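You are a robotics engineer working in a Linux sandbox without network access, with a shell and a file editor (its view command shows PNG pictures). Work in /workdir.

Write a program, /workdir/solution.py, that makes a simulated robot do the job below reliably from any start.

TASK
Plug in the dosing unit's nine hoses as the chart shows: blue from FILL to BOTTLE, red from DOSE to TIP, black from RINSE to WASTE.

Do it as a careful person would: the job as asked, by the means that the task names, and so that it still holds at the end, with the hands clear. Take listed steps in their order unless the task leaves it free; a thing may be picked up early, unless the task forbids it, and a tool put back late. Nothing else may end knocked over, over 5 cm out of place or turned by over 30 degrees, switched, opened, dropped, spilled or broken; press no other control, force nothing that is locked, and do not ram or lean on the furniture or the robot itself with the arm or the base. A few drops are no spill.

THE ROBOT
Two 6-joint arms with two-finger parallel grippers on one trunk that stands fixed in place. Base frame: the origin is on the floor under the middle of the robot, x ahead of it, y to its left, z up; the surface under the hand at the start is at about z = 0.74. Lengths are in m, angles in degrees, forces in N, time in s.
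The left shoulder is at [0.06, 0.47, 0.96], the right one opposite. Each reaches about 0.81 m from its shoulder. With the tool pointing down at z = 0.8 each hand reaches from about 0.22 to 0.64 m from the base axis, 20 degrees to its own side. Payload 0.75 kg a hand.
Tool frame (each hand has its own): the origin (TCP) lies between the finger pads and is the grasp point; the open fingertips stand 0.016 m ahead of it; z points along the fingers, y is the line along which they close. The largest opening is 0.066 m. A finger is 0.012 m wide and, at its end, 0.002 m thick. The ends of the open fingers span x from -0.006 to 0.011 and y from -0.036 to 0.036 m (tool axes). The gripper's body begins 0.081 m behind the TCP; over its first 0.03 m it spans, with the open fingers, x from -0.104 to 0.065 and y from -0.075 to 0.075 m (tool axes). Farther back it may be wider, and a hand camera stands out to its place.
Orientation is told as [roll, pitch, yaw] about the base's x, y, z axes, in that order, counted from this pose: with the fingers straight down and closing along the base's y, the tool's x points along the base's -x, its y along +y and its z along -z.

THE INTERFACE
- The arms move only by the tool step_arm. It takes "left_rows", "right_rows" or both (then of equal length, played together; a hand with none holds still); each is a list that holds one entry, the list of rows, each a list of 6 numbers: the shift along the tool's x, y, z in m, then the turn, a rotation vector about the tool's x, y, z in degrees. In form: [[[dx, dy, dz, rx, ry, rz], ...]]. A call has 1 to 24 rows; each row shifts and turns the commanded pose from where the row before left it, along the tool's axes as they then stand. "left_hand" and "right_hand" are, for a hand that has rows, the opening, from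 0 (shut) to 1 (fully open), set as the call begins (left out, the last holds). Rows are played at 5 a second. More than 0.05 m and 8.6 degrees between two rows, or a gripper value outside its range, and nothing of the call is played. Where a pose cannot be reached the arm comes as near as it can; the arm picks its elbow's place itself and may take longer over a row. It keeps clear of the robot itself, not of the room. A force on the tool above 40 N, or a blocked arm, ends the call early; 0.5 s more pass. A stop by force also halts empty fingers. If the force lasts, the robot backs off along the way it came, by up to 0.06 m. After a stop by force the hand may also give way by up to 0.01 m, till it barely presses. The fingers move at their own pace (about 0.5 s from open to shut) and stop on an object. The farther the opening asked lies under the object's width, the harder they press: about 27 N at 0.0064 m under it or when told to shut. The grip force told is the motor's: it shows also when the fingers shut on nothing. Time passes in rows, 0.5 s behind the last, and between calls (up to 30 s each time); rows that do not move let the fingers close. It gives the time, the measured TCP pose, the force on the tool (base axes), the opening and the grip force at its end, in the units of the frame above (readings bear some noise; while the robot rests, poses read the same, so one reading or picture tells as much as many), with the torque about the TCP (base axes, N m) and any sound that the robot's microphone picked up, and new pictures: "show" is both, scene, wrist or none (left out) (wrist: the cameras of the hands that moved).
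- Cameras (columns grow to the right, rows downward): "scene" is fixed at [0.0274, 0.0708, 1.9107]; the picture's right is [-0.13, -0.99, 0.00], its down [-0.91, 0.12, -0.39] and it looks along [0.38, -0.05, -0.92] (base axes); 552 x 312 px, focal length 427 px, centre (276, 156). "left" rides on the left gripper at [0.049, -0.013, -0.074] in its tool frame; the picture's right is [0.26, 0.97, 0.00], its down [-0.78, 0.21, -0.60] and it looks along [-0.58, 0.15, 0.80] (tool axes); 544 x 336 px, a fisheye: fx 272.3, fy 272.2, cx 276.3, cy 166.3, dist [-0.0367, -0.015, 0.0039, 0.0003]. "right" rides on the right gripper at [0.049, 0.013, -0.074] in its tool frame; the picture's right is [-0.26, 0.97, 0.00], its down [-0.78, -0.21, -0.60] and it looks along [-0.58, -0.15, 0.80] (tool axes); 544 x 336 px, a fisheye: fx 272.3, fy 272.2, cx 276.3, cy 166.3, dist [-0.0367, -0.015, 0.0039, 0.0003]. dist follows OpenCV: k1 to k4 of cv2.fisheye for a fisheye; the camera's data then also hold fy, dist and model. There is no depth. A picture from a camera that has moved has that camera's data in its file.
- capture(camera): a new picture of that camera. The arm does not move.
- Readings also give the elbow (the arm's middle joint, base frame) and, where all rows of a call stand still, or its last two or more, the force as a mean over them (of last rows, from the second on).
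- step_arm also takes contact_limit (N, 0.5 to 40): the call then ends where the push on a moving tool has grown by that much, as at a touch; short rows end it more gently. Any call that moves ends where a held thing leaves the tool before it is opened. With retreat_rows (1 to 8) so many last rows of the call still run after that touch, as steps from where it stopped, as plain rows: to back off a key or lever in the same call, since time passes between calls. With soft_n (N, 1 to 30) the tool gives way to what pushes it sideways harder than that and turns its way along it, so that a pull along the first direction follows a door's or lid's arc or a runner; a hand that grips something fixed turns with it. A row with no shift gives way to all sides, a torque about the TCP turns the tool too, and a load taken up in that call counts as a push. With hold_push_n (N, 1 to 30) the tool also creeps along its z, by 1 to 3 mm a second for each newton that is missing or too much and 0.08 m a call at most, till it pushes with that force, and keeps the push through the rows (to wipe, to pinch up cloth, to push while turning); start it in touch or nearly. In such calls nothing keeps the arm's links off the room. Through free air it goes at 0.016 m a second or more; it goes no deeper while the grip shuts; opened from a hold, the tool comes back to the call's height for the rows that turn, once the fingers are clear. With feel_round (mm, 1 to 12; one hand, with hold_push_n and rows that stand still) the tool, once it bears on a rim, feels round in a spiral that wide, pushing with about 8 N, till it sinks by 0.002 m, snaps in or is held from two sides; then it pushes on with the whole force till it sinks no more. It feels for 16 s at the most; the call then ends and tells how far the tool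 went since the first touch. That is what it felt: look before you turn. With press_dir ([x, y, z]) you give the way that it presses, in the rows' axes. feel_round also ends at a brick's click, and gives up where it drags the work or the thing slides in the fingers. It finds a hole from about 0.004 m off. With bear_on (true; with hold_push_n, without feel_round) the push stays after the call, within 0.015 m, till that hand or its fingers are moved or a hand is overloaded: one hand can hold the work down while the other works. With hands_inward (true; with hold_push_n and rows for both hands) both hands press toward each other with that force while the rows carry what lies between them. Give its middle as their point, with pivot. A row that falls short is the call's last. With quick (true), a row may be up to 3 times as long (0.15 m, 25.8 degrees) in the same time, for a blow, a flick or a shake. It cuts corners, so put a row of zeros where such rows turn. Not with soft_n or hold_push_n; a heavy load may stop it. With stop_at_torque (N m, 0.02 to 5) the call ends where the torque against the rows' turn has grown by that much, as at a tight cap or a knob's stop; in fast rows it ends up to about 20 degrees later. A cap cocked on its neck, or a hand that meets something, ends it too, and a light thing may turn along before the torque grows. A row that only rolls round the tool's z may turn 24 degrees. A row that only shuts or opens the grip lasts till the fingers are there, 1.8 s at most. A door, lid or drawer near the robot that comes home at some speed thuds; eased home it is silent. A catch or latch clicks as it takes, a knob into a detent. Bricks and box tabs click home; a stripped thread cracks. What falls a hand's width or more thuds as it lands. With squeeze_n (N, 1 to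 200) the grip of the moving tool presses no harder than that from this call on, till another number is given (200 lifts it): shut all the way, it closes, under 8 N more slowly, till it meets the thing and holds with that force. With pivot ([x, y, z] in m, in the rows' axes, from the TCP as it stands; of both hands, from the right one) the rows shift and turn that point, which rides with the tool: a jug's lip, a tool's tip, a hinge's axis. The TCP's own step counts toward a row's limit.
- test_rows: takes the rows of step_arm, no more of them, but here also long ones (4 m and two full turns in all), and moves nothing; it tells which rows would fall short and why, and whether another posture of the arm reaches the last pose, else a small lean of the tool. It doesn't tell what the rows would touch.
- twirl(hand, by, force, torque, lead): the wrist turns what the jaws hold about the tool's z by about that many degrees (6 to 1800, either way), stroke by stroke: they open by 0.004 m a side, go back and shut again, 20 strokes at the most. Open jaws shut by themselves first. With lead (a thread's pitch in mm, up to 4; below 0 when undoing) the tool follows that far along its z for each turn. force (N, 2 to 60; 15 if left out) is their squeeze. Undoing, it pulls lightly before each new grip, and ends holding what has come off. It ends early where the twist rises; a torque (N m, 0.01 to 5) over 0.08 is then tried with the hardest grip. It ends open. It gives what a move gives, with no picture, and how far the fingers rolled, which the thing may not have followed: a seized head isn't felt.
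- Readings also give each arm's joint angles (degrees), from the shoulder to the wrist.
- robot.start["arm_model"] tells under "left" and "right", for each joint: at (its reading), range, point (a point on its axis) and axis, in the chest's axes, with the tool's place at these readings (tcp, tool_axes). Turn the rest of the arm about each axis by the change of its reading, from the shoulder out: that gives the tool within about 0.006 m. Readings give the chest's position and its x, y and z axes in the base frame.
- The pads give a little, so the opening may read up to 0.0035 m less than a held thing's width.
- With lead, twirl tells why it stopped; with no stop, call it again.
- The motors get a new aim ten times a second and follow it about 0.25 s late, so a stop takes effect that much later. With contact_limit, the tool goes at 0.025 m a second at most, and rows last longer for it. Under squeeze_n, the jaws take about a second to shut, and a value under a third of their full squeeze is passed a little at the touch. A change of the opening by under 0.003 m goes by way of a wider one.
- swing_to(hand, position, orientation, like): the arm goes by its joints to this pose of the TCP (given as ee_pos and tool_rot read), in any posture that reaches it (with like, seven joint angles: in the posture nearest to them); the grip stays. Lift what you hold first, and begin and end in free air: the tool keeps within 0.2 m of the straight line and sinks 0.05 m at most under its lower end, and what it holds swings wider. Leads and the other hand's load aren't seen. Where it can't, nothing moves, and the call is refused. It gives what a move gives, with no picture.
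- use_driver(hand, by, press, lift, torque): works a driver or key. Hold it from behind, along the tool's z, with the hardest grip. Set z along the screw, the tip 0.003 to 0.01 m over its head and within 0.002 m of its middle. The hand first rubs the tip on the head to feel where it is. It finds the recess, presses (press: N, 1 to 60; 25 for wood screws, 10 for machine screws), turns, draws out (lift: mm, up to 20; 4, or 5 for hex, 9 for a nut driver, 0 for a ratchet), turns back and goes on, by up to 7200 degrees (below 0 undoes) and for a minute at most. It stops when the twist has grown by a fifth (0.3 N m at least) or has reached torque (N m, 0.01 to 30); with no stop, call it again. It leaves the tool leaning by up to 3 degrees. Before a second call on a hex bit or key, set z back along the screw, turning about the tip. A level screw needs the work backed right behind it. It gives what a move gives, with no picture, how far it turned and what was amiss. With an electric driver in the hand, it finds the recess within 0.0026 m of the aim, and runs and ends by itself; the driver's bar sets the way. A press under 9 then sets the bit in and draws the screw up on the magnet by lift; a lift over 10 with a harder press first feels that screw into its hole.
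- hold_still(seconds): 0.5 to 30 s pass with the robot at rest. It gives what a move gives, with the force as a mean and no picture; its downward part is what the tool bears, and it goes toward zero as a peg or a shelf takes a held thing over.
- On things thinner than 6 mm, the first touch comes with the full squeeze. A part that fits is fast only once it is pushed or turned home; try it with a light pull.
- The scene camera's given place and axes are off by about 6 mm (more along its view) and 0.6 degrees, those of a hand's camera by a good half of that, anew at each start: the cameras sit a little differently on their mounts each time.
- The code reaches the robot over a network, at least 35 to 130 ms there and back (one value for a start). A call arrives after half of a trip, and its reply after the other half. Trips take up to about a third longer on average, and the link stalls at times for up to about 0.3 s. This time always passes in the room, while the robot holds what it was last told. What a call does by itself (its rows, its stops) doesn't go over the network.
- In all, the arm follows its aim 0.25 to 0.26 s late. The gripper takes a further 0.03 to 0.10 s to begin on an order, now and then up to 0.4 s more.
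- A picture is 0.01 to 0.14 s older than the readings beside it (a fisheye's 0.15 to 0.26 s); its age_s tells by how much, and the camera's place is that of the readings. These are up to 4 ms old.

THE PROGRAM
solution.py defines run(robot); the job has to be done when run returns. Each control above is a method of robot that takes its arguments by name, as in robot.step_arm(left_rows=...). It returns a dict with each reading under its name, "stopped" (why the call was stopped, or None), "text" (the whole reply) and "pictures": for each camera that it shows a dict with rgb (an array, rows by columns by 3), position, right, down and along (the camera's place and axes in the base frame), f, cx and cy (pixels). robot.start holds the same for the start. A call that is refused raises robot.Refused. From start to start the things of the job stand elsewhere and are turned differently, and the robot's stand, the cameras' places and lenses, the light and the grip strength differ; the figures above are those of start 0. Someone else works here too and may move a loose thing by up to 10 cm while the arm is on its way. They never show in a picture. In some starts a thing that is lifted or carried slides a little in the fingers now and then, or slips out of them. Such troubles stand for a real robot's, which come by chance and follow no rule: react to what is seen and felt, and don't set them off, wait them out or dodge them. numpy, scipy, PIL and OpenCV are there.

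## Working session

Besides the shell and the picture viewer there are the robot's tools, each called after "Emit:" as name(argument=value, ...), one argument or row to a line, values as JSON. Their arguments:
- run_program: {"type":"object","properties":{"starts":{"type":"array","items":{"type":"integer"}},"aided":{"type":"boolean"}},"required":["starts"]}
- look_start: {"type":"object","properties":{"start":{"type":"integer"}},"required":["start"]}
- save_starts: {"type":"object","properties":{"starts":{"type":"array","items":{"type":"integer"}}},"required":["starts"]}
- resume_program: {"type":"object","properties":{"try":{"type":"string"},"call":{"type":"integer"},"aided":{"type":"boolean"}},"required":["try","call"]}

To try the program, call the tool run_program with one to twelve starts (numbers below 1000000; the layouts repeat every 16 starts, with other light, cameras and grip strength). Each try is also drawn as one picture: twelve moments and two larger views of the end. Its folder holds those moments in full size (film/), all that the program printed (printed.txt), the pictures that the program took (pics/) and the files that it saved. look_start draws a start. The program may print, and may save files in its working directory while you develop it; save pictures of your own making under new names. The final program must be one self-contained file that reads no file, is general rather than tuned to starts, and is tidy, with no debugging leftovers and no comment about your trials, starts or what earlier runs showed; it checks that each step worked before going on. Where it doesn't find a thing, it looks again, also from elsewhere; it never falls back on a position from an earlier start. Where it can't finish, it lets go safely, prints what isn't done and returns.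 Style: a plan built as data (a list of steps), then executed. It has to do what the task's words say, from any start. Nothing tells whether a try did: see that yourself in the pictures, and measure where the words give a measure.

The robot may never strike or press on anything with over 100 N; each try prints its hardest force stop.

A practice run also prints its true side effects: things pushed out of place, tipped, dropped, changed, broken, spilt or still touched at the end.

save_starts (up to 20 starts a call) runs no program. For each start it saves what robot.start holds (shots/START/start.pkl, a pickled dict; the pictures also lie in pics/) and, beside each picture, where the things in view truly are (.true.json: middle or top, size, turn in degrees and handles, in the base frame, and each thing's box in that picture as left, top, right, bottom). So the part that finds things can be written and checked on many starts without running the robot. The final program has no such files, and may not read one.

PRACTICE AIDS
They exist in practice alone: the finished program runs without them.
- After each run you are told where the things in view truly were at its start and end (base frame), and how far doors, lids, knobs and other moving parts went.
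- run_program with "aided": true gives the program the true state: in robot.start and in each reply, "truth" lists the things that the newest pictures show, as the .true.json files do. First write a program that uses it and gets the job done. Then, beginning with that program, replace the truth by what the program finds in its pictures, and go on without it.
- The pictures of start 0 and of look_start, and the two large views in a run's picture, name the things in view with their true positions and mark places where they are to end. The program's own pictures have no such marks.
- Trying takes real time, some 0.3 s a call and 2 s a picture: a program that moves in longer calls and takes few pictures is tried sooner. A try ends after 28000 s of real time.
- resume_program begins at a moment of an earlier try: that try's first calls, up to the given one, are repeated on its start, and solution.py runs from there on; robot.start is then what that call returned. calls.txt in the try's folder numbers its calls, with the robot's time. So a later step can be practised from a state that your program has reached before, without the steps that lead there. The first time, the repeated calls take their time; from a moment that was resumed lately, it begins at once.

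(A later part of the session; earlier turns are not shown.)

```bash
cd /workdir && cat src/d_plugs.py src/e_hand.py
```

```text
# ---------------------------------------------------------------- plugs and hoses

# A plug's frame: origin in the middle of its hexagonal body, x toward the metal nose, z up.
BODY, CORNER, NOSE, NOSE_RADIUS, SLEEVE, SLEEVE_RADII = 0.012, 0.00693, 0.0215, 0.0026, 0.021, (0.004, 0.003)
HOSE = 0.24
LYING = 0.006 - SOCKET_HEIGHT
CORNERS = np.array([[0, np.cos(a), np.sin(a)] for a in np.arange(7) * np.pi / 3]) * CORNER
FLATS = direction(CORNERS[:-1] + CORNERS[1:])
# Kinds of edges: the outline across and along the plug, that of the nose, and inner edges across and along.
END, SIDE, METAL, CREASE, RIDGE = range(5)
LYING_SPREAD = (0.003, 0.003, 1e-5, 0.05, 0.02, 0.1)
CELL = 0.0015


def plug_outline(eye, roll=0.0):
    """A plug's edges as seen from a point in its frame: points, tangents, outward ways and kinds."""
    rolled = frame(turn=roll * X)[:3, :3]
    edges, eye = [], eye @ rolled
    facing = ((eye - CORNERS[:-1]) * FLATS).sum(1) > 0
    for i in range(6):
        if facing[i] or facing[i - 1]:
            kind = RIDGE if facing[i] and facing[i - 1] else SIDE
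            edges.append((CORNERS[i] - BODY * X, CORNERS[i] + BODY * X, CORNERS[i], 8, kind))
        for end in (X, -X):
            cap = end @ eye > BODY
            if facing[i] or cap:
                edges.append((CORNERS[i] + BODY * end, CORNERS[i + 1] + BODY * end, FLATS[i] if cap else end, 3,
                              CREASE if cap and facing[i] else END))
    across = direction(np.cross(X, eye))
    for side in (across, -across):
        edges.append((SLEEVE_RADII[0] * side - BODY * X, SLEEVE_RADII[1] * side - SLEEVE * X, side, 4, SIDE))
        edges.append((NOSE_RADIUS * side + BODY * X, NOSE_RADIUS * side + (NOSE - 0.002) * X, side, 4, METAL))
    ahead = direction(np.cross(eye, across))
    for angle in (-0.7, 0, 0.7):
        way = np.cos(angle) * ahead + np.sin(angle) * across
        place, along = (NOSE - 0.002) * X + 0.0022 * way, 0.0008 * direction(np.cross(way, eye))
        edges.append((place - along, place + along, way, 1, METAL))
    top = direction(eye * [0, 1, 1])
    for angle in np.linspace(-1.2, 1.2, 5):
        way = np.cos(angle) * top + np.sin(angle) * across
        place, along = SLEEVE_RADII[1] * way - SLEEVE * X, 0.0009 * np.cross(X, way)
        edges.append((place - along, place + along, way, 1, CREASE))
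    rows = [(a + (0.05 + 0.9 * (k + 0.5) / count) * (b - a), (b - a) / count, direction(outward), kind)
            for a, b, outward, count, kind in edges for k in range(count)]
    points, tangents, outward, kinds = map(np.array, zip(*rows))
    sight = points[:, None] + direction(eye - points)[:, None] * np.linspace(-0.02, 0.02, 41)[:, None]
    along, radius = sight[..., 0], norm(sight[..., 1:])
    in_body = (np.abs(along) < BODY) & ((sight @ FLATS.T).max(-1) < 0.0063)
    in_ends = np.where(along > 0, (along < NOSE) & (radius < NOSE_RADIUS + 0.0005), radius < SLEEVE_RADII[0])
    in_ends &= np.abs(along) > BODY
    hidden = np.where(kinds == METAL, in_body[:, 21:].any(1),
                      np.where(points[:, 0] < -BODY - 1e-6, in_body.any(1), in_ends[:, 21:].any(1)))
    return *(vectors[~hidden] @ rolled.T for vectors in (points, tangents, outward)), kinds[~hidden]


def lattice(*reaches, step=0.001):
    """All points with coordinates up to these reaches either way."""
    spans = [np.arange(-round(reach / step), round(reach / step) + 1) * step for reach in reaches]
    return np.stack(np.meshgrid(*spans), -1).reshape(-1, len(reaches))


def search_plug(camera, colour, pose, shifts, turns, close, prices=0.0):
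    """Tries a plug's outline at each shift and turn (a pose, a roll and a price): the best score, pose and roll."""
    best, usual = (-9, pose, 0.0), None
    for turn, roll, price in turns:
        seen = camera.seen_from(pose @ turn)
        points, tangents, outward, kinds = plug_outline(seen.eye, roll)
        middles, normals = seen.edge_normals(points, tangents, outward)
        weights = np.take((1, 0.35, 1, 1, 0.35) if close else (1, 1, 3, 0, 0), kinds)
        lengths = norm(seen.project(points + tangents) - middles) * weights
        usual = usual or lengths.sum()
        pixels = seen.project(points + (shifts @ turn[:3, :3])[:, None])
        own, light = (-(sample(camera.slopes(name, 1.2), pixels) * normals).sum(-1) for name in (colour, "light"))
        support = np.tanh(edge_strength(kinds, own, light, colour, close) / 0.05)
        if close:
            support -= 0.6 * sample(camera.clutter(), pixels)
        scores = support @ lengths / (usual if close else lengths.sum()) - prices - price
        if scores.max() > best[0]:
            best = scores.max(), pose @ frame(shifts[scores.argmax()]) @ turn, roll
    return best


def edge_strength(kinds, own, light, colour, close):
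    """Picks the contrast that each kind of edge shows. From close by a black plug mirrors its surroundings."""
    outline = np.abs(own) if close and colour == "black" else own
    return np.choose(kinds, [outline, outline, np.abs(light) if close else 0.83 * light, np.abs(light), np.abs(light)])


def fit_plug(camera, colour, pose, roll, spread, close):
    """Refines a plug's pose on its edges; spread tells how far it may be off along and about its axes."""
    change, prior = np.zeros(6), np.diag(1 / np.square(spread))
    for reach in (3, 2, 1.5):
        seen = camera.seen_from(pose @ frame(change[:3], change[3:]))
        points, tangents, outward, kinds = plug_outline(seen.eye, roll)
        pixels, normals = seen.edge_normals(points, tangents, outward)
        own, light = (fall_profiles(camera.layer(name), pixels, normals, reach) for name in (colour, "light"))
        offsets, strength = peak(edge_strength(kinds[:, None], own, light, colour, close))
        slopes = np.array([((seen.project(carried(frame(step[:3], step[3:]), points)) - pixels) * normals).sum(1)
                           for step in 1e-5 * np.eye(6)]).T / 1e-5
        wanted = offsets / 2 + slopes @ change
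        for _ in range(5):
            weighted = slopes.T * (strength > 0.02) / (0.5 + (wanted - slopes @ change) ** 2 * 2 / reach)
            change = np.linalg.solve(weighted @ slopes + prior, weighted @ wanted)
    return pose @ frame(change[:3], change[3:])


def tipped(pitch):
    """A plug's pose over the place where it would lie flat, when its hose holds its tail up."""
    return frame(BODY * np.sin(pitch) * Z, pitch * Y)


def lying_turns(yaws, pitches):
    """The ways in which a plug may lie, for search_plug; angles in degrees."""
    return [(frame(turn=yaw * DEG * Z) @ tipped(pitch * DEG), roll * DEG, pitch / 500)
            for pitch in pitches for yaw in yaws for roll in ((0, 30) if pitch else (0,))]


def behind_fingers(eye, points, gap):
    """Which points a finger hides from the eye (all in the tool's frame)."""
    hidden = False
    for side in (1, -1):
        inner, outer = (FINGER_EDGES[k] * [1, side, 1] + side * (gap - FULL_GAP) / 2 * Y for k in (0, 2))
        core, within = (inner[1] + outer[1]) / 2 - eye, True
        for a, b in (inner, outer):
            normal = direction(np.cross(a - eye, b - eye))
            within = within & (direction(points - eye) @ normal * np.sign(core @ normal) > -0.03)
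        hidden = hidden | within
    return hidden


def behind_boxes(eye, points, boxes):
    hidden = np.zeros(points.shape[:-1], bool)
    steepness = 1 / (points - eye + 1e-9)
    for box in boxes:
        first, second = (box[0] - eye) * steepness, (box[1] - eye) * steepness
        enter, leave = np.minimum(first, second).max(-1), np.maximum(first, second).min(-1)
        hidden |= (enter < leave) & (enter < 1) & (leave > 0)
    return hidden


def disc(radius):
    return cv2.getStructuringElement(cv2.MORPH_ELLIPSE, (2 * round(radius / CELL) + 1,) * 2)


@dataclass(eq=False)
class Plug:
    """A plug on the table: its pose as if it lay flat, and how far it is tipped from there."""
    colour: str
    score: float
    distance: float
    pose: np.ndarray = None
    pitch: float = 0.0

    def set(self, pose):
        self.pose = frame([*pose[:2, 3], LYING], heading(pose) * Z)
        self.pitch = float(np.arcsin(-pose[2, 0]).clip(0))
        return self

    @property
    def place(self):
        return self.pose[:3, 3]

    def is_like(self, other):
        along, across, _ = np.abs(carried(inverse(self.pose), other.place))
        return self.colour == other.colour and along < 0.02 and across < 0.009


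class Bench:
    """What lies on the table (in the unit's frame), kept up from the newest pictures."""

    def __init__(self):
        xs, ys = (np.arange(low, high, CELL) for low, high in BENCH.T)
        self.points = np.stack(np.meshgrid(xs, ys, [LYING - 0.002], indexing="ij"), -1)[:, :, 0]
        self.maps = {colour: np.zeros(self.points.shape[:2], np.float32) for colour in COLOURS}
        self.seen = {colour: np.zeros(self.points.shape[:2], bool) for colour in COLOURS}
        self.plugs = []

    @staticmethod
    def cells(points):
        """Column and row of points in the maps."""
        return (np.asarray(points)[..., 1::-1] - BENCH[0, ::-1]) / CELL

    def at(self, image, points):
        on_table = ((points[..., :2] > BENCH[0]) & (points[..., :2] < BENCH[1])).all(-1)
        return sample(image, self.cells(points).reshape(-1, 1, 2)).reshape(on_table.shape) * on_table

    def update(self, camera, tool, gap, screens):
        """Takes in a picture; screens are boxes that hide the table."""
        near = norm(self.points - camera.eye) < min(0.42, 2 * (camera.eye[2] - LYING))
        points = self.points[near]
        pixels = camera.project(points)
        into_tool = inverse(tool)
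        shown, by_unit = np.zeros_like(near), np.zeros_like(near)
        by_unit[near] = behind_boxes(camera.eye, points, UNIT_BOXES + [[-0.004], [0.004]])
        shown[near] = (camera.shows(pixels, 6) & ~by_unit[near] & ~behind_boxes(camera.eye, points, screens)
                       & ~behind_fingers(carried(into_tool, camera.eye), carried(into_tool, points), gap))
        if shown.sum() < 2000:
            return
        everywhere = np.zeros(near.shape + (2,), np.float32)
        everywhere[near] = pixels
        light = sample(camera.layer("light"), everywhere)
        usual, fresh = np.median(light[shown]), {}
        for colour, gain in (("blue", 190), ("red", 150)):
            tint = sample(camera.layer(colour), everywhere)
            fresh[colour] = (tint - np.median(tint[shown])) * gain / np.exp(usual) * shown
        # The unit counts as dark, so that the shadow at its foot is not taken for a hose.
        ground = np.where(shown, np.minimum(cv2.blur(light, (3, 3)), usual + 0.15), (usual - 0.1) * ~by_unit)
        ground = cv2.morphologyEx(ground.astype(np.float32), cv2.MORPH_CLOSE, disc(0.02))
        coloured = cv2.dilate(np.maximum(fresh["blue"], fresh["red"]).clip(0), disc(0.003))
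        fresh["black"] = ((ground - light - 0.1) / 0.55 - 2 * coloured) * shown
        inner = cv2.erode(np.uint8(shown), disc(0.011)).astype(np.float32)
        found = []
        for colour in COLOURS:
            self.seen[colour][shown] = True
            self.maps[colour][shown] = fresh[colour][shown].clip(0, 1)
            found += self.plugs_in(camera, colour, inner)
        for old in self.plugs:
            again = [plug for plug in found if plug.is_like(old)]
            if again and old.score > again[0].score and old.distance < 0.87 * again[0].distance:
                found[found.index(again[0])] = old
            elif not again and (self.at(inner, old.place) < 0.5
                                or old.score > 0.7 and self.at(self.thickness(old.colour), old.place) > 0.55):
                found.append(old)
        self.plugs = found

    def thickness(self, colour):
        return cv2.GaussianBlur(self.maps[colour], (0, 0), 0.004 / CELL)

    def plugs_in(self, camera, colour, inner):
        """The plugs of one colour in a picture: thick ends of hoses that have a plug's outline."""
        found, evidence = [], self.maps[colour]
        thickness = self.thickness(colour) * inner
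        patch = grid(np.zeros(3), X, Y, 0.018, 0.003, 0.003)
        onward = grid(0.038 * X, Y, X, 0.004, 0.008, 0.002)
        for spot in maxima(thickness, 11, 0.45 if colour == "black" else 0.62)[:12]:
            poses = [frame([*self.points[spot][:2], LYING], angle * Z) for angle in np.arange(18) * np.pi / 18]
            along = poses[np.argmax([self.at(evidence, carried(pose, patch)).sum() for pose in poses])]
            least = 0.47 if colour == "black" else 0.57
            for pitches in ((0,), (0, 15)):
                options = []
                for flip in (0, np.pi):
                    score, pose, roll = search_plug(camera, colour, along @ frame(turn=flip * Z), lattice(0.007, 0.007, 0),
                                                    lying_turns((0, 5, -5, 10, -10), pitches), False)
                    behind, ahead = (self.at(evidence, carried(pose, way * onward)).max(1).mean() for way in (-1, 1))
                    options.append((score - 0.3 * (1 - np.tanh(3 * (behind - ahead))), flip, pose, roll))
                score, _, pose, roll = max(options)
                if not 0.25 < score < least or norm(pose[:3, 3] - camera.eye) > 0.22:
                    break
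            _keep("candidate", colour=colour, pose=pose, score=score, thick=thickness[spot])
            if score > least:
                plug = Plug(colour, score, norm(pose[:3, 3] - camera.eye))
                found.append(plug.set(fit_plug(camera, colour, pose, roll, LYING_SPREAD, False)))
        return [plug for plug in found if not any(other.is_like(plug) and other.score > plug.score for other in found)]

    def trace(self, plug, end=None):
        """The likeliest course of a plug's hose, free or to a given end, and how well the maps bear it out."""
        step, bends = 0.006, np.array([-14, -7, -3, 0, 3, 7, 14]) * DEG
        evidence = np.maximum(self.maps[plug.colour], np.float32(0.32) * ~self.seen[plug.colour])
        evidence = cv2.GaussianBlur(evidence, (0, 0), 0.8)
        paths = carried(plug.pose, -BODY * X)[None, None]
        headings, scores = np.array([heading(plug.pose) + np.pi]), np.zeros(1)
        for left in reversed(range(round((HOSE - BODY - SLEEVE) / step))):
            parents = np.repeat(np.arange(len(paths)), len(bends))
            headings = (headings[:, None] + bends).ravel()
            ends = paths[parents, -1] + step * np.c_[np.cos(headings), np.sin(headings), 0 * headings]
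            scores = (scores[:, None] - 12 * bends ** 2).ravel() + np.tanh(2 * self.at(evidence, ends))
            short = 0 * scores if end is None else (norm(ends[:, :2] - end[:2]) - left * step - 0.03).clip(0)
            order = np.argsort(300 * short - scores)
            states = np.round(np.c_[ends[order, :2] / 0.002, headings[order] / (5 * DEG)])
            keep = order[np.sort(np.unique(states, axis=0, return_index=True)[1])[:150]]
            paths = np.concatenate([paths[parents[keep]], ends[keep, None]], 1)
            headings, scores = headings[keep], scores[keep]
        return paths[0], np.tanh(2 * self.at(evidence, paths[0])).mean() - 10 * short[keep[0]]

    def hoses(self, colour):
        """The plugs of a colour that have a hose, each with its course."""
        traced = [(plug, *self.trace(plug)) for plug in self.plugs if plug.colour == colour]
        return [(plug, course) for plug, course, support in traced if support > 0.58]

    def hose_to(self, colour, socket):
        """The plug and course of the hose whose other end sits in a socket, or None."""
        end, best = SOCKETS[socket] - 0.034 * X, (0.5, None)
        for plug in self.plugs:
            if plug.colour == colour and norm(plug.place - end) < HOSE + 0.01:
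                course, support = self.trace(plug, end)
                if support > max(best[0], self.trace(plug)[1] - 0.15):
                    best = support, (plug, course)
        return best[1]

    def expect(self, colour, place):
        """Notes that a hose may now lie anywhere within its length of a place."""
        self.seen[colour] &= norm(self.points[..., :2] - place[:2]) > HOSE + 0.04

    def forget(self, plug, course):
        """Takes a hose that was lifted off the maps."""
        line = np.vstack([carried(plug.pose, NOSE * X), course, course[-1] + 6 * (course[-1] - course[-2])])
        cv2.polylines(self.maps[plug.colour], [np.int32(self.cells(line))], False, 0, round(0.022 / CELL))
        self.plugs = [other for other in self.plugs if other.colour != plug.colour
                      or min(norm(other.place - plug.place) - 0.01, norm(other.place - line[-1]) - 0.035) > 0]

    def room(self, pose, colour):
        """How far the table is free to both sides of a place on a hose; 0 if another lies across."""
        over = carried(pose, lattice(0.009, 0.006, 0, step=0.003))
        if any((self.at(self.maps[other], over) > 0.6).sum() > 2 for other in COLOURS if other != colour):
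            return 0.0
        room, sides = 0.03, np.arange(0.009, 0.03, 0.001)
        for way, other in product((Y, -Y), COLOURS):
            beside = carried(pose, lattice(0.012, 0, 0, step=0.003)[:, None] + sides[:, None] * way)
            taken = self.at(self.maps[other], beside) > 0.5
            if other == colour:
                taken &= (np.cumsum(~taken, 1) > 0) | (sides > 0.019)
            room = sides[taken.any(0)].min(initial=room)
        return room

    def crowding(self, place):
        """How much lies close round a place."""
        offsets = lattice(0.045, 0.045, 0, step=0.003)
        weights = np.exp(-(norm(offsets) / 0.025) ** 2)
        return sum(self.at(evidence, place + offsets) @ weights for evidence in self.maps.values()) / 30


# ---------------------------------------------------------------- the hands at the unit

# A finger from tip to root: least and most x, how far it stands outside the gap, and z.
FINGER = np.array([[-0.006, 0.007, 0.003, 0.016], [-0.012, 0.016, 0.017, -0.02], [-0.022, 0.025, 0.036, -0.055]])
FINGER = np.vstack([np.linspace(FINGER[0], FINGER[1], 4)[:-1], np.linspace(FINGER[1], FINGER[2], 4)])
PALM = np.array([[-0.104, 0], [-0.104, 0.035], [-0.072, 0.055], [-0.04, 0.075], [0, 0.075], [0.03, 0.075], [0.07, 0.04]])
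HULL = np.array([[x, side * y, z] for x, y in PALM for side in (1, -1) for z in (-0.081, -0.12)]
                + [[x, y, -0.055] for x in (0.04, 0.07) for y in (-0.035, 0, 0.035)]
                + [[0.05 * np.cos(a), 0.05 * np.sin(a), -0.2] for a in np.arange(8) * np.pi / 4])
OBSTACLES = np.vstack([UNIT_BOXES, WALL])
TRAVEL = 0.115
STIFFNESS = np.array([62, 170, 230, 42, 80, np.inf])


def finger_points(gap):
    return np.array([[x, side * (gap / 2 + out), z] for *ends, out, z in FINGER for x in ends for side in (1, -1)])


def raised(pose, height):
    return shifted(pose, max(height - pose[2, 3], 0) * Z)


def facing(tool):
    """The way that a hand looks: the heading of a plug that it holds."""
    return np.arctan2(-tool[0, 1], tool[1, 1])


class Hand:
    """An arm that is moved in the unit's frame and kept clear of the unit, the wall and the pedestal."""

    def __init__(self, arm, calibration):
        self.arm, self.calibration, self.sign = arm, calibration, arm.sign
        self.fix = np.eye(4)
        self.park_pose = tool_pose([0.34, 0.44 * arm.sign, 1.08])

    @property
    def unit(self):
        return self.calibration.unit @ self.fix

    @property
    def tool(self):
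        return inverse(self.unit) @ self.arm.pose()

    def margin(self, pose):
        return self.arm.margin(self.unit @ pose)

    def winding(self, pose):
        """Where a hand faces in a pose, counted past half a turn the way that the wrist gets there."""
        q = self.arm.solve(self.unit @ pose)
        rough = q[0] - q[5] - q[3] * np.cos(q[4])
        return rough + wrapped(facing(pose) - rough)

    def clearance(self, pose, gap):
        points = carried(pose, np.vstack([finger_points(gap), HULL]))
        spare = min(box_distance(points, OBSTACLES).min(), box_distance(carried(self.unit, points), PEDESTAL).min())
        q = self.arm.solve(self.unit @ pose)
        if q is None:
            return spare
        joints = carried(inverse(self.unit), self.arm.links(q)[:2])
        return min(spare, box_distance(joints, WALL).min() - 0.055)

    def allows(self, pose, gap, spare=0.006):
        return self.margin(pose) >= 0 and self.clearance(pose, gap) >= spare

    def is_clear(self, route, gap):
        """Whether a route can be played, and keeps off everything as well as its ends do."""
        if any(self.margin(pose) < 0 for pose in route[:-1]):
            return False
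        try:
            path = self.arm.path([self.unit @ pose for pose in route])
        except Trouble:
            return False
        spare = [self.clearance(inverse(self.unit) @ self.arm.pose(q), gap) for q in [*path[::2], path[-1]]]
        return min(spare) >= min(0.012, spare[0] - 0.002, spare[-1] - 0.002)

    def first_clear(self, routes, gap):
        for route in routes:
            if self.is_clear(route, gap):
                return route
        raise Trouble(f"the {self.arm.side} hand finds no free way")

    def go(self, *poses, **options):
        camera = self.arm.move(*(self.unit @ pose for pose in poses), **options)
        return camera and camera.seen_from(self.unit)

    def hubs(self, start, end, height):
        """Two poses over the open table where the hand has room to turn from one pose to the other."""
        place = [-0.07, 0.3 * self.sign, height]
        return [shifted(pose, place - pose[:3, 3]) for pose in (start, end)]

    def travel(self, pose, look=False):
        """Takes the open hand to a pose, over all hoses."""
        start = self.tool
        step = difference(start, pose)
        routes = [[pose]] if norm(step[:3]) < 0.06 and norm(step[3:]) < 40 * DEG else []
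        for height in (TRAVEL, 0.18, 0.25):
            up, over = raised(start, height), raised(pose, height)
            routes += [[up, over, pose], [up, *self.hubs(start, pose, height), over, pose]]
        routes.append([raised(start, TRAVEL), *self.hubs(start, pose, 0.18), pose])
        return self.go(*self.first_clear(routes, FULL_GAP), gap=FULL_GAP, look=look)

    def settle(self, pose, tolerance, tries):
        for _ in range(tries):
            if norm(self.tool[:2, 3] - pose[:2, 3]) < tolerance:
                return
            self.go(pose)

    def view(self, point, height, yaw=0.0, tilts=(-12, 0, 12, 24)):
        """A pose from which the camera sees a point between the fingertips, or None."""
        for turn, tilt, share in product((0, 30, -30, 70, -70), tilts, (1, 0.8)):
            pose = tool_pose([0, 0, 0], yaw + turn * DEG, tilt * DEG)
            eye = carried(pose, self.arm.mount[:3, 3])
            sight = carried(pose, 0.016 * Z) - eye
            pose = shifted(pose, point + sight * share * height / sight[2] - eye)
            if self.allows(pose, FULL_GAP, 0.02):
                return pose
        return None

    def creep(self, shift, way=None):
        """Shifts the aim without turning it. No joint turns against a way, as friction would hold it."""
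        arm = self.arm
        wrist = self.unit[:3, :3].T @ arm.jacobian(arm.joints, -arm.hand * Z)[:, :3]
        if way is not None:
            senses = np.sign(np.linalg.solve(wrist, way))
            shift = wrist @ (senses * (senses * np.linalg.solve(wrist, shift)).clip(0))
        aim = arm.solve(shifted(arm.pose(arm.aim), self.unit[:3, :3] @ shift))
        if aim is None:
            raise Trouble("a pose is out of reach")
        arm.play([aim])

    def touch(self):
        """Comes down till the fingertips rest lightly on something."""
        start = self.tool[2, 3]
        for _ in range(8):
            _say("    touch", (self.tool[2, 3] - start) * 1000, self.arm.force)
            if self.arm.force[2] > 6.7:
                break
            self.creep(-0.0013 * Z)
        self.relax()

    def press(self, pose, lead, point, force):
        """Aims so far past a pose that the soft joints put a force on a point of the tool there."""
        arm, q = self.arm, self.arm.solve(self.unit @ pose)
        if q is None:
            raise Trouble("a pose is out of reach")
        arm.play([q - arm.offsets + lead + self.unit[:3, :3] @ force @ arm.jacobian(q, point) / STIFFNESS])

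    def relax(self):
        """Takes the aim back to where the arm stands, so that it presses on nothing."""
        self.arm.play([self.arm.reading + self.arm.lead.mean(0)] * 2)

    def resync(self):
        """Makes the aim known again after a stop."""
        if not self.arm.synced:
            self.arm.swing(self.arm.pose())

    def park(self):
        self.travel(inverse(self.unit) @ self.park_pose)
```

```bash
cd /workdir && sed -n 1,330p src/f_job.py
```

```text
# ---------------------------------------------------------------- the job

# Poses of the right hand (place; yaw, tilt and roll in degrees) from which the rings are sighted.
FIRST_LOOKS = [([0.29, -0.14, 0.97], 15, 22), ([0.3, -0.2, 1.0], 0, 15), ([0.28, -0.06, 1.02], 30, 22)]
SIGHTINGS = [([-0.09, -0.1, 0.13], 0, 10, 0), ([-0.07, -0.15, 0.06], 35, 15, -15), ([-0.06, -0.04, 0.06], -25, 20, 15),
             ([-0.04, -0.12, 0.035], 0, 25, 0), ([0.0, -0.12, 0.11], -10, 0, 20), ([-0.1, -0.25, 0.14], 50, 25, 0)]
STATIONS = [(-0.13, 0.25), (0.1, 0.26), (0.1, 0.42), (-0.13, 0.42)]
MORE_STATIONS = [(-0.13, 0.09), (-0.13, -0.06), (-0.04, 0.2), (0.18, 0.33), (-0.02, 0.34), (-0.19, 0.3)]
HELD_GAP, NARROW = (0.0095, 0.0147), 0.022
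RUN_UP, HOME_DEPTH = 0.022, 0.0085
CARRY = 0.255
ATTEMPTS, ROUNDS = 3, 3


@dataclass
class Step:
    """One plug to seat. A lower socket takes a loose hose, an upper one that hose's free end."""
    hand: Hand
    colour: str
    socket: int
    partner: int
    fan: float

    @property
    def upper(self):
        return self.socket > 8

    @property
    def lower(self):
        return min(self.socket, self.partner)

    def __str__(self):
        name = ("BOTTLE", "TIP", "WASTE", "FILL", "DOSE", "RINSE")[COLOURS.index(self.colour) + 3 * self.upper]
        return f"{self.colour} hose into {MODULES[self.socket % 9 // 3]} {name}"


@dataclass
class Grasp:
    plug: Plug
    course: np.ndarray
    hold: np.ndarray
    gap: float
    cost: float

    @property
    def pose(self):
        return self.plug.pose @ self.hold

    @property
    def hover(self):
        return self.plug.pose @ shifted(self.hold, [-0.035, 0, 0.065])


def hold_on(twist, tilt, roll, gap):
    """The tool's pose in a lying plug's frame, with its lowest fingertip just off the table."""
    hold = tool_pose([0, 0, 0], twist, tilt, roll)
    lift = -carried(hold, finger_points(gap)[:4])[:, 2].min() - 0.006
    return shifted(hold, -hold[:3, 2] * lift / -hold[2, 2])


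def seat(socket, depth):
    """The pose of a plug whose nose is so deep in a socket."""
    return frame(SOCKETS[socket] + (depth - NOSE) * X)


def unrolled(held):
    """A plug's pose in the tool's frame, with its y along the line of the fingers' closing."""
    level = held.copy()
    level[:3, 2] = direction(np.cross(held[:3, 0], Y))
    level[:3, 1] = np.cross(level[:3, 2], held[:3, 0])
    return level


class Job:
    def __init__(self, robot):
        self.robot = robot
        arms = [Arm(robot, side) for side in ("left", "right")]
        self.calibration = Calibration(arms)
        self.hands = [Hand(arm, self.calibration) for arm in arms]
        self.bench = Bench()
        self.chart, self.partners, self.seated, self.laid = {}, {}, {}, {}
        self.misses, self.hints = [], []
        self.busy = self.held = None

    # ------------------------------------------------------------ getting ready

    def prepare(self):
        for hand in self.hands:
            hand.arm.swing(hand.park_pose)
        for hand in self.hands:
            self.busy = hand
            self.calibrate(hand)
            for x, y in STATIONS:
                self.look(hand, hand.view([x, y * hand.sign, LYING], 0.26))
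            hand.park()
        self.busy = None
        if len(self.chart) < len(MODULES):
            raise Trouble("the chart could not be read")

    def sight(self, hand, camera, windows, spread):
        """Adds a picture of the rings to the calibration, and reads what it shows of the chart."""
        fit = track_rings(camera, range(len(SOCKETS)), windows, spread)
        if fit is None:
            return False
        self.calibration.add(hand.arm, camera, fit)
        self.calibration.update()
        for module in set(range(len(MODULES))) - set(self.chart):
            reading = read_chart(camera.nudged(fit.x), module)
            if reading:
                self.chart[module] = reading
        return True

    def calibrate(self, hand):
        arm, mirror = hand.arm, np.array([1, -hand.sign, 1])
        mount = fit_mount(arm, self.robot.start["pictures"][arm.side])
        for place, yaw, tilt in FIRST_LOOKS:
            pose = tool_pose(place * mirror, -hand.sign * yaw * DEG, tilt * DEG)
            camera = arm.move(pose, gap=FULL_GAP, look=True)
            mount, unit = mount or fit_mount(arm, camera.picture), find_unit(camera)
            if mount is None or unit is None:
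                continue
            self.calibration.mounts[arm], arm.mount = mount, mount[0]
            if self.calibration.unit is None:
                self.calibration.unit = unit
            if self.sight(hand, camera.seen_from(unit), (0.014, 0.005), (0.02, 0.06)):
                break
        else:
            raise Trouble("the unit was not found")
        seen = 0
        for place, yaw, tilt, roll in SIGHTINGS:
            pose = tool_pose(place * mirror, -hand.sign * yaw * DEG, tilt * DEG, -hand.sign * roll * DEG)
            if hand.allows(pose, FULL_GAP):
                seen += self.sight(hand, hand.go(pose, look=True), (0.014, 0.005), (0.01, 0.04))
        _say("calibrated", arm.side, seen, arm.offsets / DEG, self.calibration.unit[:3, 3] * 1000, self.calibration.fit.cost, self.chart.keys())
        if seen < 3:
            raise Trouble("the sockets were not seen well enough")

    def screens(self):
        """Boxes round the seated plugs and the finished loops."""
        boxes = [SOCKETS[k] + [[-0.036, -0.01, -0.01], [0, 0.01, 0.01]] for k in self.seated]
        for k in self.seated:
            if k < 9 and self.partners[k] in self.seated:
                low, high = sorted(SOCKETS[[k, self.partners[k]], 1])
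                boxes.append(np.array([[-0.105, low - 0.012, -0.015], [0.0, high + 0.012, 0.06]]))
        return boxes

    def look(self, hand, pose):
        if pose is None:
            return None
        camera = hand.travel(pose, look=True)
        self.bench.update(camera, hand.tool, FULL_GAP, self.screens())
        _keep("look", side=hand.arm.side, pose=camera.pose, tool=hand.tool, seated=self.screens(), plugs=[(p.colour, p.pose, p.score) for p in self.bench.plugs])
        return camera

    def plan(self):
        """The middle module first; in each the lower sockets, from the side that the hoses are laid to."""
        steps = []
        for module, hand in product((1, 2, 0), self.hands):
            pairs = [(3 * module + lower, 9 + 3 * module + upper, colour)
                     for colour, (lower, upper) in self.chart[module].items() if self.hand_for(module, colour) is hand]
            pairs.sort(key=lambda pair: hand.sign * pair[0])
            fans = np.array([92, 76, 60] if module != 1 else [78, 62, 50]) * DEG
            steps += [Step(hand, colour, lower, upper, fan) for (lower, upper, colour), fan in zip(pairs, fans)]
            pairs.sort(key=lambda pair: -hand.sign * pair[1])
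            steps += [Step(hand, colour, upper, lower, 70 * DEG) for lower, upper, colour in pairs]
        return steps

    def hand_for(self, module, colour):
        """Each outer module has its own hand; the middle one that with more hose of the colour."""
        if module == 1:
            length = self.bench.maps[colour] > 0.5
            ends = sum(np.sign(plug.place[1]) for plug, _ in self.bench.hoses(colour))
            return self.hands[int(ends + 2 * np.sign(self.bench.points[length, 1]).mean() < 0)]
        return self.hands[module // 2]

    # ------------------------------------------------------------ picking up

    def candidates(self, step):
        """The plugs that would do for a step, with their hoses' courses."""
        tied = {k: self.bench.hose_to(colour, k) for k, colour in self.seated.items()
                if colour == step.colour and self.partners[k] not in self.seated}
        if step.partner in tied:
            return [tied[step.partner]] if tied[step.partner] else []
        return [(plug, course) for plug, course in self.bench.hoses(step.colour)
                if not any(hose and hose[0] is plug for hose in tied.values())]

    def lookouts(self, step):
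        """Poses from which to search for a step's plug, the likeliest first."""
        hand = step.hand
        if step.partner in self.seated:
            socket = SOCKETS[step.partner]
            laid = self.laid.get(step.partner, socket + hand.sign * Y) - socket
            first = (np.arctan2(abs(laid[1]), -laid[0]) + 55 * DEG) / 2
            for angle in first + np.array([0, -30, 30, -60, -90]) * DEG:
                place = [-0.15 * np.cos(angle), socket[1] + 0.15 * hand.sign * np.sin(angle), LYING]
                yield hand.view(place, 0.24, hand.sign * (np.pi - angle))
        for x, y in STATIONS + MORE_STATIONS:
            yield hand.view([x, y * hand.sign, LYING], 0.26)

    def grasp_of(self, hand, plug, course, tied):
        """The best way to take a plug, or None. A tied hose must not be twisted on the way in."""
        room = self.bench.room(plug.pose, plug.colour)
        wide = float(np.clip(2 * (room - 0.0045), NARROW, 0.032))
        base = (1 - plug.score + 3 * max(0.02 - room, 0) / 0.02 + 10 * max(abs(plug.place[1]) - 0.42, 0)
                + sum(norm(plug.place - miss) < 0.025 for miss in self.misses))
        best_tilt = 20 - round(plug.pitch / DEG)
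        options = sorted((abs(twist) / 25 + abs(lean) / 25 + abs(roll) / 5, twist, best_tilt + lean, roll)
                         for twist, lean, roll in product((0, 6, -6, 12, -12), (0, -7, 7), (0, 7, -7)))
        for cost, *angles in options:
            gap = NARROW if angles[2] else wide
            grasp = Grasp(plug, course, hold_on(*np.radians(angles), gap), gap, base + cost)
            if not (hand.margin(grasp.pose) > 1.5 * DEG and hand.allows(grasp.pose, gap)
                    and hand.allows(grasp.hover, FULL_GAP)):
                continue
            winding = hand.winding(grasp.pose)
            if abs(winding - hand.winding(grasp.hover)) < 1 and not (tied and abs(winding) > 200 * DEG):
                return grasp
        return None

    def approach(self, step):
        """Hovers over the plug for a step, once a picture from there has shown that it can be taken."""
        hand, target = step.hand, None
        lookouts = (pose for pose in self.lookouts(step) if pose is not None)
        while self.hints:
            self.look(hand, hand.view([*self.hints.pop()[:2], LYING], 0.24))
        for _ in range(22):
            grasps = [self.grasp_of(hand, *hose, step.partner in self.seated) for hose in self.candidates(step)]
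            grasps = sorted(filter(None, grasps), key=lambda grasp: grasp.cost)
            here = [grasp for grasp in grasps if target and grasp.plug.is_like(target.plug)
                    and grasp.cost < grasps[0].cost + 0.6]
            if here and abs(hand.winding(here[0].pose) - hand.winding(hand.tool)) < 30 * DEG:
                return here[0]
            target = next(iter(here + grasps), None)
            pose = target.hover if target else next(lookouts, None)
            if pose is None:
                break
            _say("hover", target.plug.place * 1000, heading(target.plug.pose) / DEG, "pitch", target.plug.pitch / DEG, "cost", target.cost, "gap", target.gap * 1000) if target else _say("search")
            self.look(hand, pose)
        raise Missing(f"no {step.colour} plug lies where it can be taken")

    def relocate(self, camera, plug):
        """Finds a lying plug again from close by."""
        score, pose, roll = search_plug(camera, plug.colour, plug.pose, lattice(0.008, 0.005, 0, step=0.0007),
                                        lying_turns((0, 4, -4, 8, -8), (0, 6, 12, 18)), True)
        pose = fit_plug(camera, plug.colour, pose, roll, LYING_SPREAD, True)
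        _say("  relocate", difference(plug.pose, pose)[:3] * 1000, difference(plug.pose, pose)[3:] / DEG, score)
        _keep("plug", pose=camera.pose, colour=plug.colour, plug=pose, roll=roll, prior=plug.pose)
        if score < 0.17:
            raise Trouble("the plug is no longer where it lay")
        plug.set(pose)

    def straddle(self, hand, grasp):
        """Sets the fingertips on the table to both sides of a plug. The touch tells the table's true height."""
        above = shifted(grasp.pose, 0.016 * Z)
        camera = hand.go(shifted(above, 0.015 * Z), above, pace=0.6, gap=grasp.gap, look=True)
        self.relocate(camera, grasp.plug)
        if grasp.plug.pitch > 5 * DEG:
            grasp = self.grasp_of(hand, grasp.plug, grasp.course, False) or grasp
            hand.go(shifted(grasp.pose, 0.016 * Z), pace=0.4, gap=grasp.gap)
        for _ in range(3):
            hand.settle(shifted(grasp.pose, 0.013 * Z), 0.0015, 3)
            hand.go(shifted(grasp.pose, 0.002 * Z), pace=0.2)
            hand.touch()
            rise, sight = hand.tool[2, 3] - grasp.pose[2, 3], grasp.plug.place - camera.eye
            grasp.plug.pose = shifted(grasp.plug.pose, sight * min(rise, 0.0015) / sight[2])
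            miss = carried(inverse(grasp.plug.pose), hand.tool[:3, 3]) - grasp.hold[:3, 3]
            _say("  down", rise * 1000, miss * 1000, hand.arm.force)
            if rise > 0.004:
                break
            if -0.005 < miss[0] < 0.0035 and abs(miss[1]) < 0.005:
                return
            hand.go(shifted(hand.tool, 0.013 * Z), pace=0.3)
        raise Trouble("the fingers did not get round the plug")

    def pick(self, hand, grasp):
        """Takes a plug and lifts it a little; gives its pose in the tool's frame."""
        self.misses.append(grasp.plug.place)
        self.straddle(hand, grasp)
        hand.arm.grip(0.0)
        self.check_grip(hand)
        held = inverse(hand.tool) @ grasp.plug.pose @ tipped(grasp.plug.pitch)
        held[1, 3], held[1, 0] = 0, 0
        held[:3, 0] = direction(held[:3, 0])
        self.held = unrolled(held)
        self.bench.forget(grasp.plug, grasp.course)
        held = self.in_hand(hand, hand.go(shifted(hand.tool, 0.03 * Z), pace=0.4, look=True), grasp.plug.colour, True)
        self.misses.pop()
        return held

    def holds(self, hand):
        return HELD_GAP[0] < hand.arm.gap < HELD_GAP[1]

    def check_grip(self, hand):
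        if not self.holds(hand):
            raise Trouble(f"the {hand.arm.side} hand does not hold a plug")

    def in_hand(self, hand, camera, colour, fresh=False):
        """Measures how the plug sits between the fingers: on its corners or its flats, and if it has slid."""
        self.check_grip(hand)
        camera, gap = camera.at(hand.arm.mount), hand.arm.gap
        rolls = np.radians([0] if gap > 0.0127 else [30] if gap < 0.0118 else [-17, 17])
        turns = [(frame(turn=pitch * DEG * Y), roll, (pitch / 160) ** 2)
                 for pitch in sorted(range(-24, 25, 4), key=abs) for roll in rolls]
        shifts = lattice(0.009, 0, 0.006, step=0.0005)
        shifts = shifts[carried(self.held, shifts)[:, 2] < 0.018]
        prices = (norm(shifts / [0.048, 1, 0.024])) ** 2
        wide = search_plug(camera, colour, self.held, shifts, turns, True, prices)
        near = search_plug(camera, colour, self.held, lattice(0.004 * fresh, 0, 0, step=0.0005), turns[:len(rolls)], True)
        slid = wide[0] > near[0] + (0.04 if fresh else 0.07)
        score, start, roll = wide if slid else near
        spread = (0.001, 0.0002, 0.0007 if slid or fresh else 0.0004, 0.1, 0.04, 0.005)
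        fitted = fit_plug(camera, colour, start, roll, spread, True)
        _say("  held", fitted[:3, 3] * 1000, "off", difference(self.held, fitted) * ([1000] * 3 + [57.3] * 3), "scores", near[0], wide[0], "SLID" * int(slid), gap * 1000)
        _keep("held", side=hand.arm.side, pose=camera.pose, colour=colour, plug=fitted, prior=self.held, roll=roll)
        if slid and score < 0.18:
            raise Trouble("the plug has shifted in the fingers")
        if slid or fresh:
            self.held = unrolled(fitted)
        return unrolled(fitted)

    # ------------------------------------------------------------ carrying

    def landing(self, step):
        """How the free plug of a hose that sits in a lower socket is best laid."""
        hand, options = step.hand, []
        for angle in np.arange(48, 101, 4) * DEG:
            chord = 0.235 - 0.017 * angle ** 2
            place = seat(step.lower, HOME_DEPTH)[:3, 3] + [-chord * np.cos(angle), hand.sign * chord * np.sin(angle), LYING]
            if box_distance(place, UNIT_BOXES) < 0.045:
                continue
```

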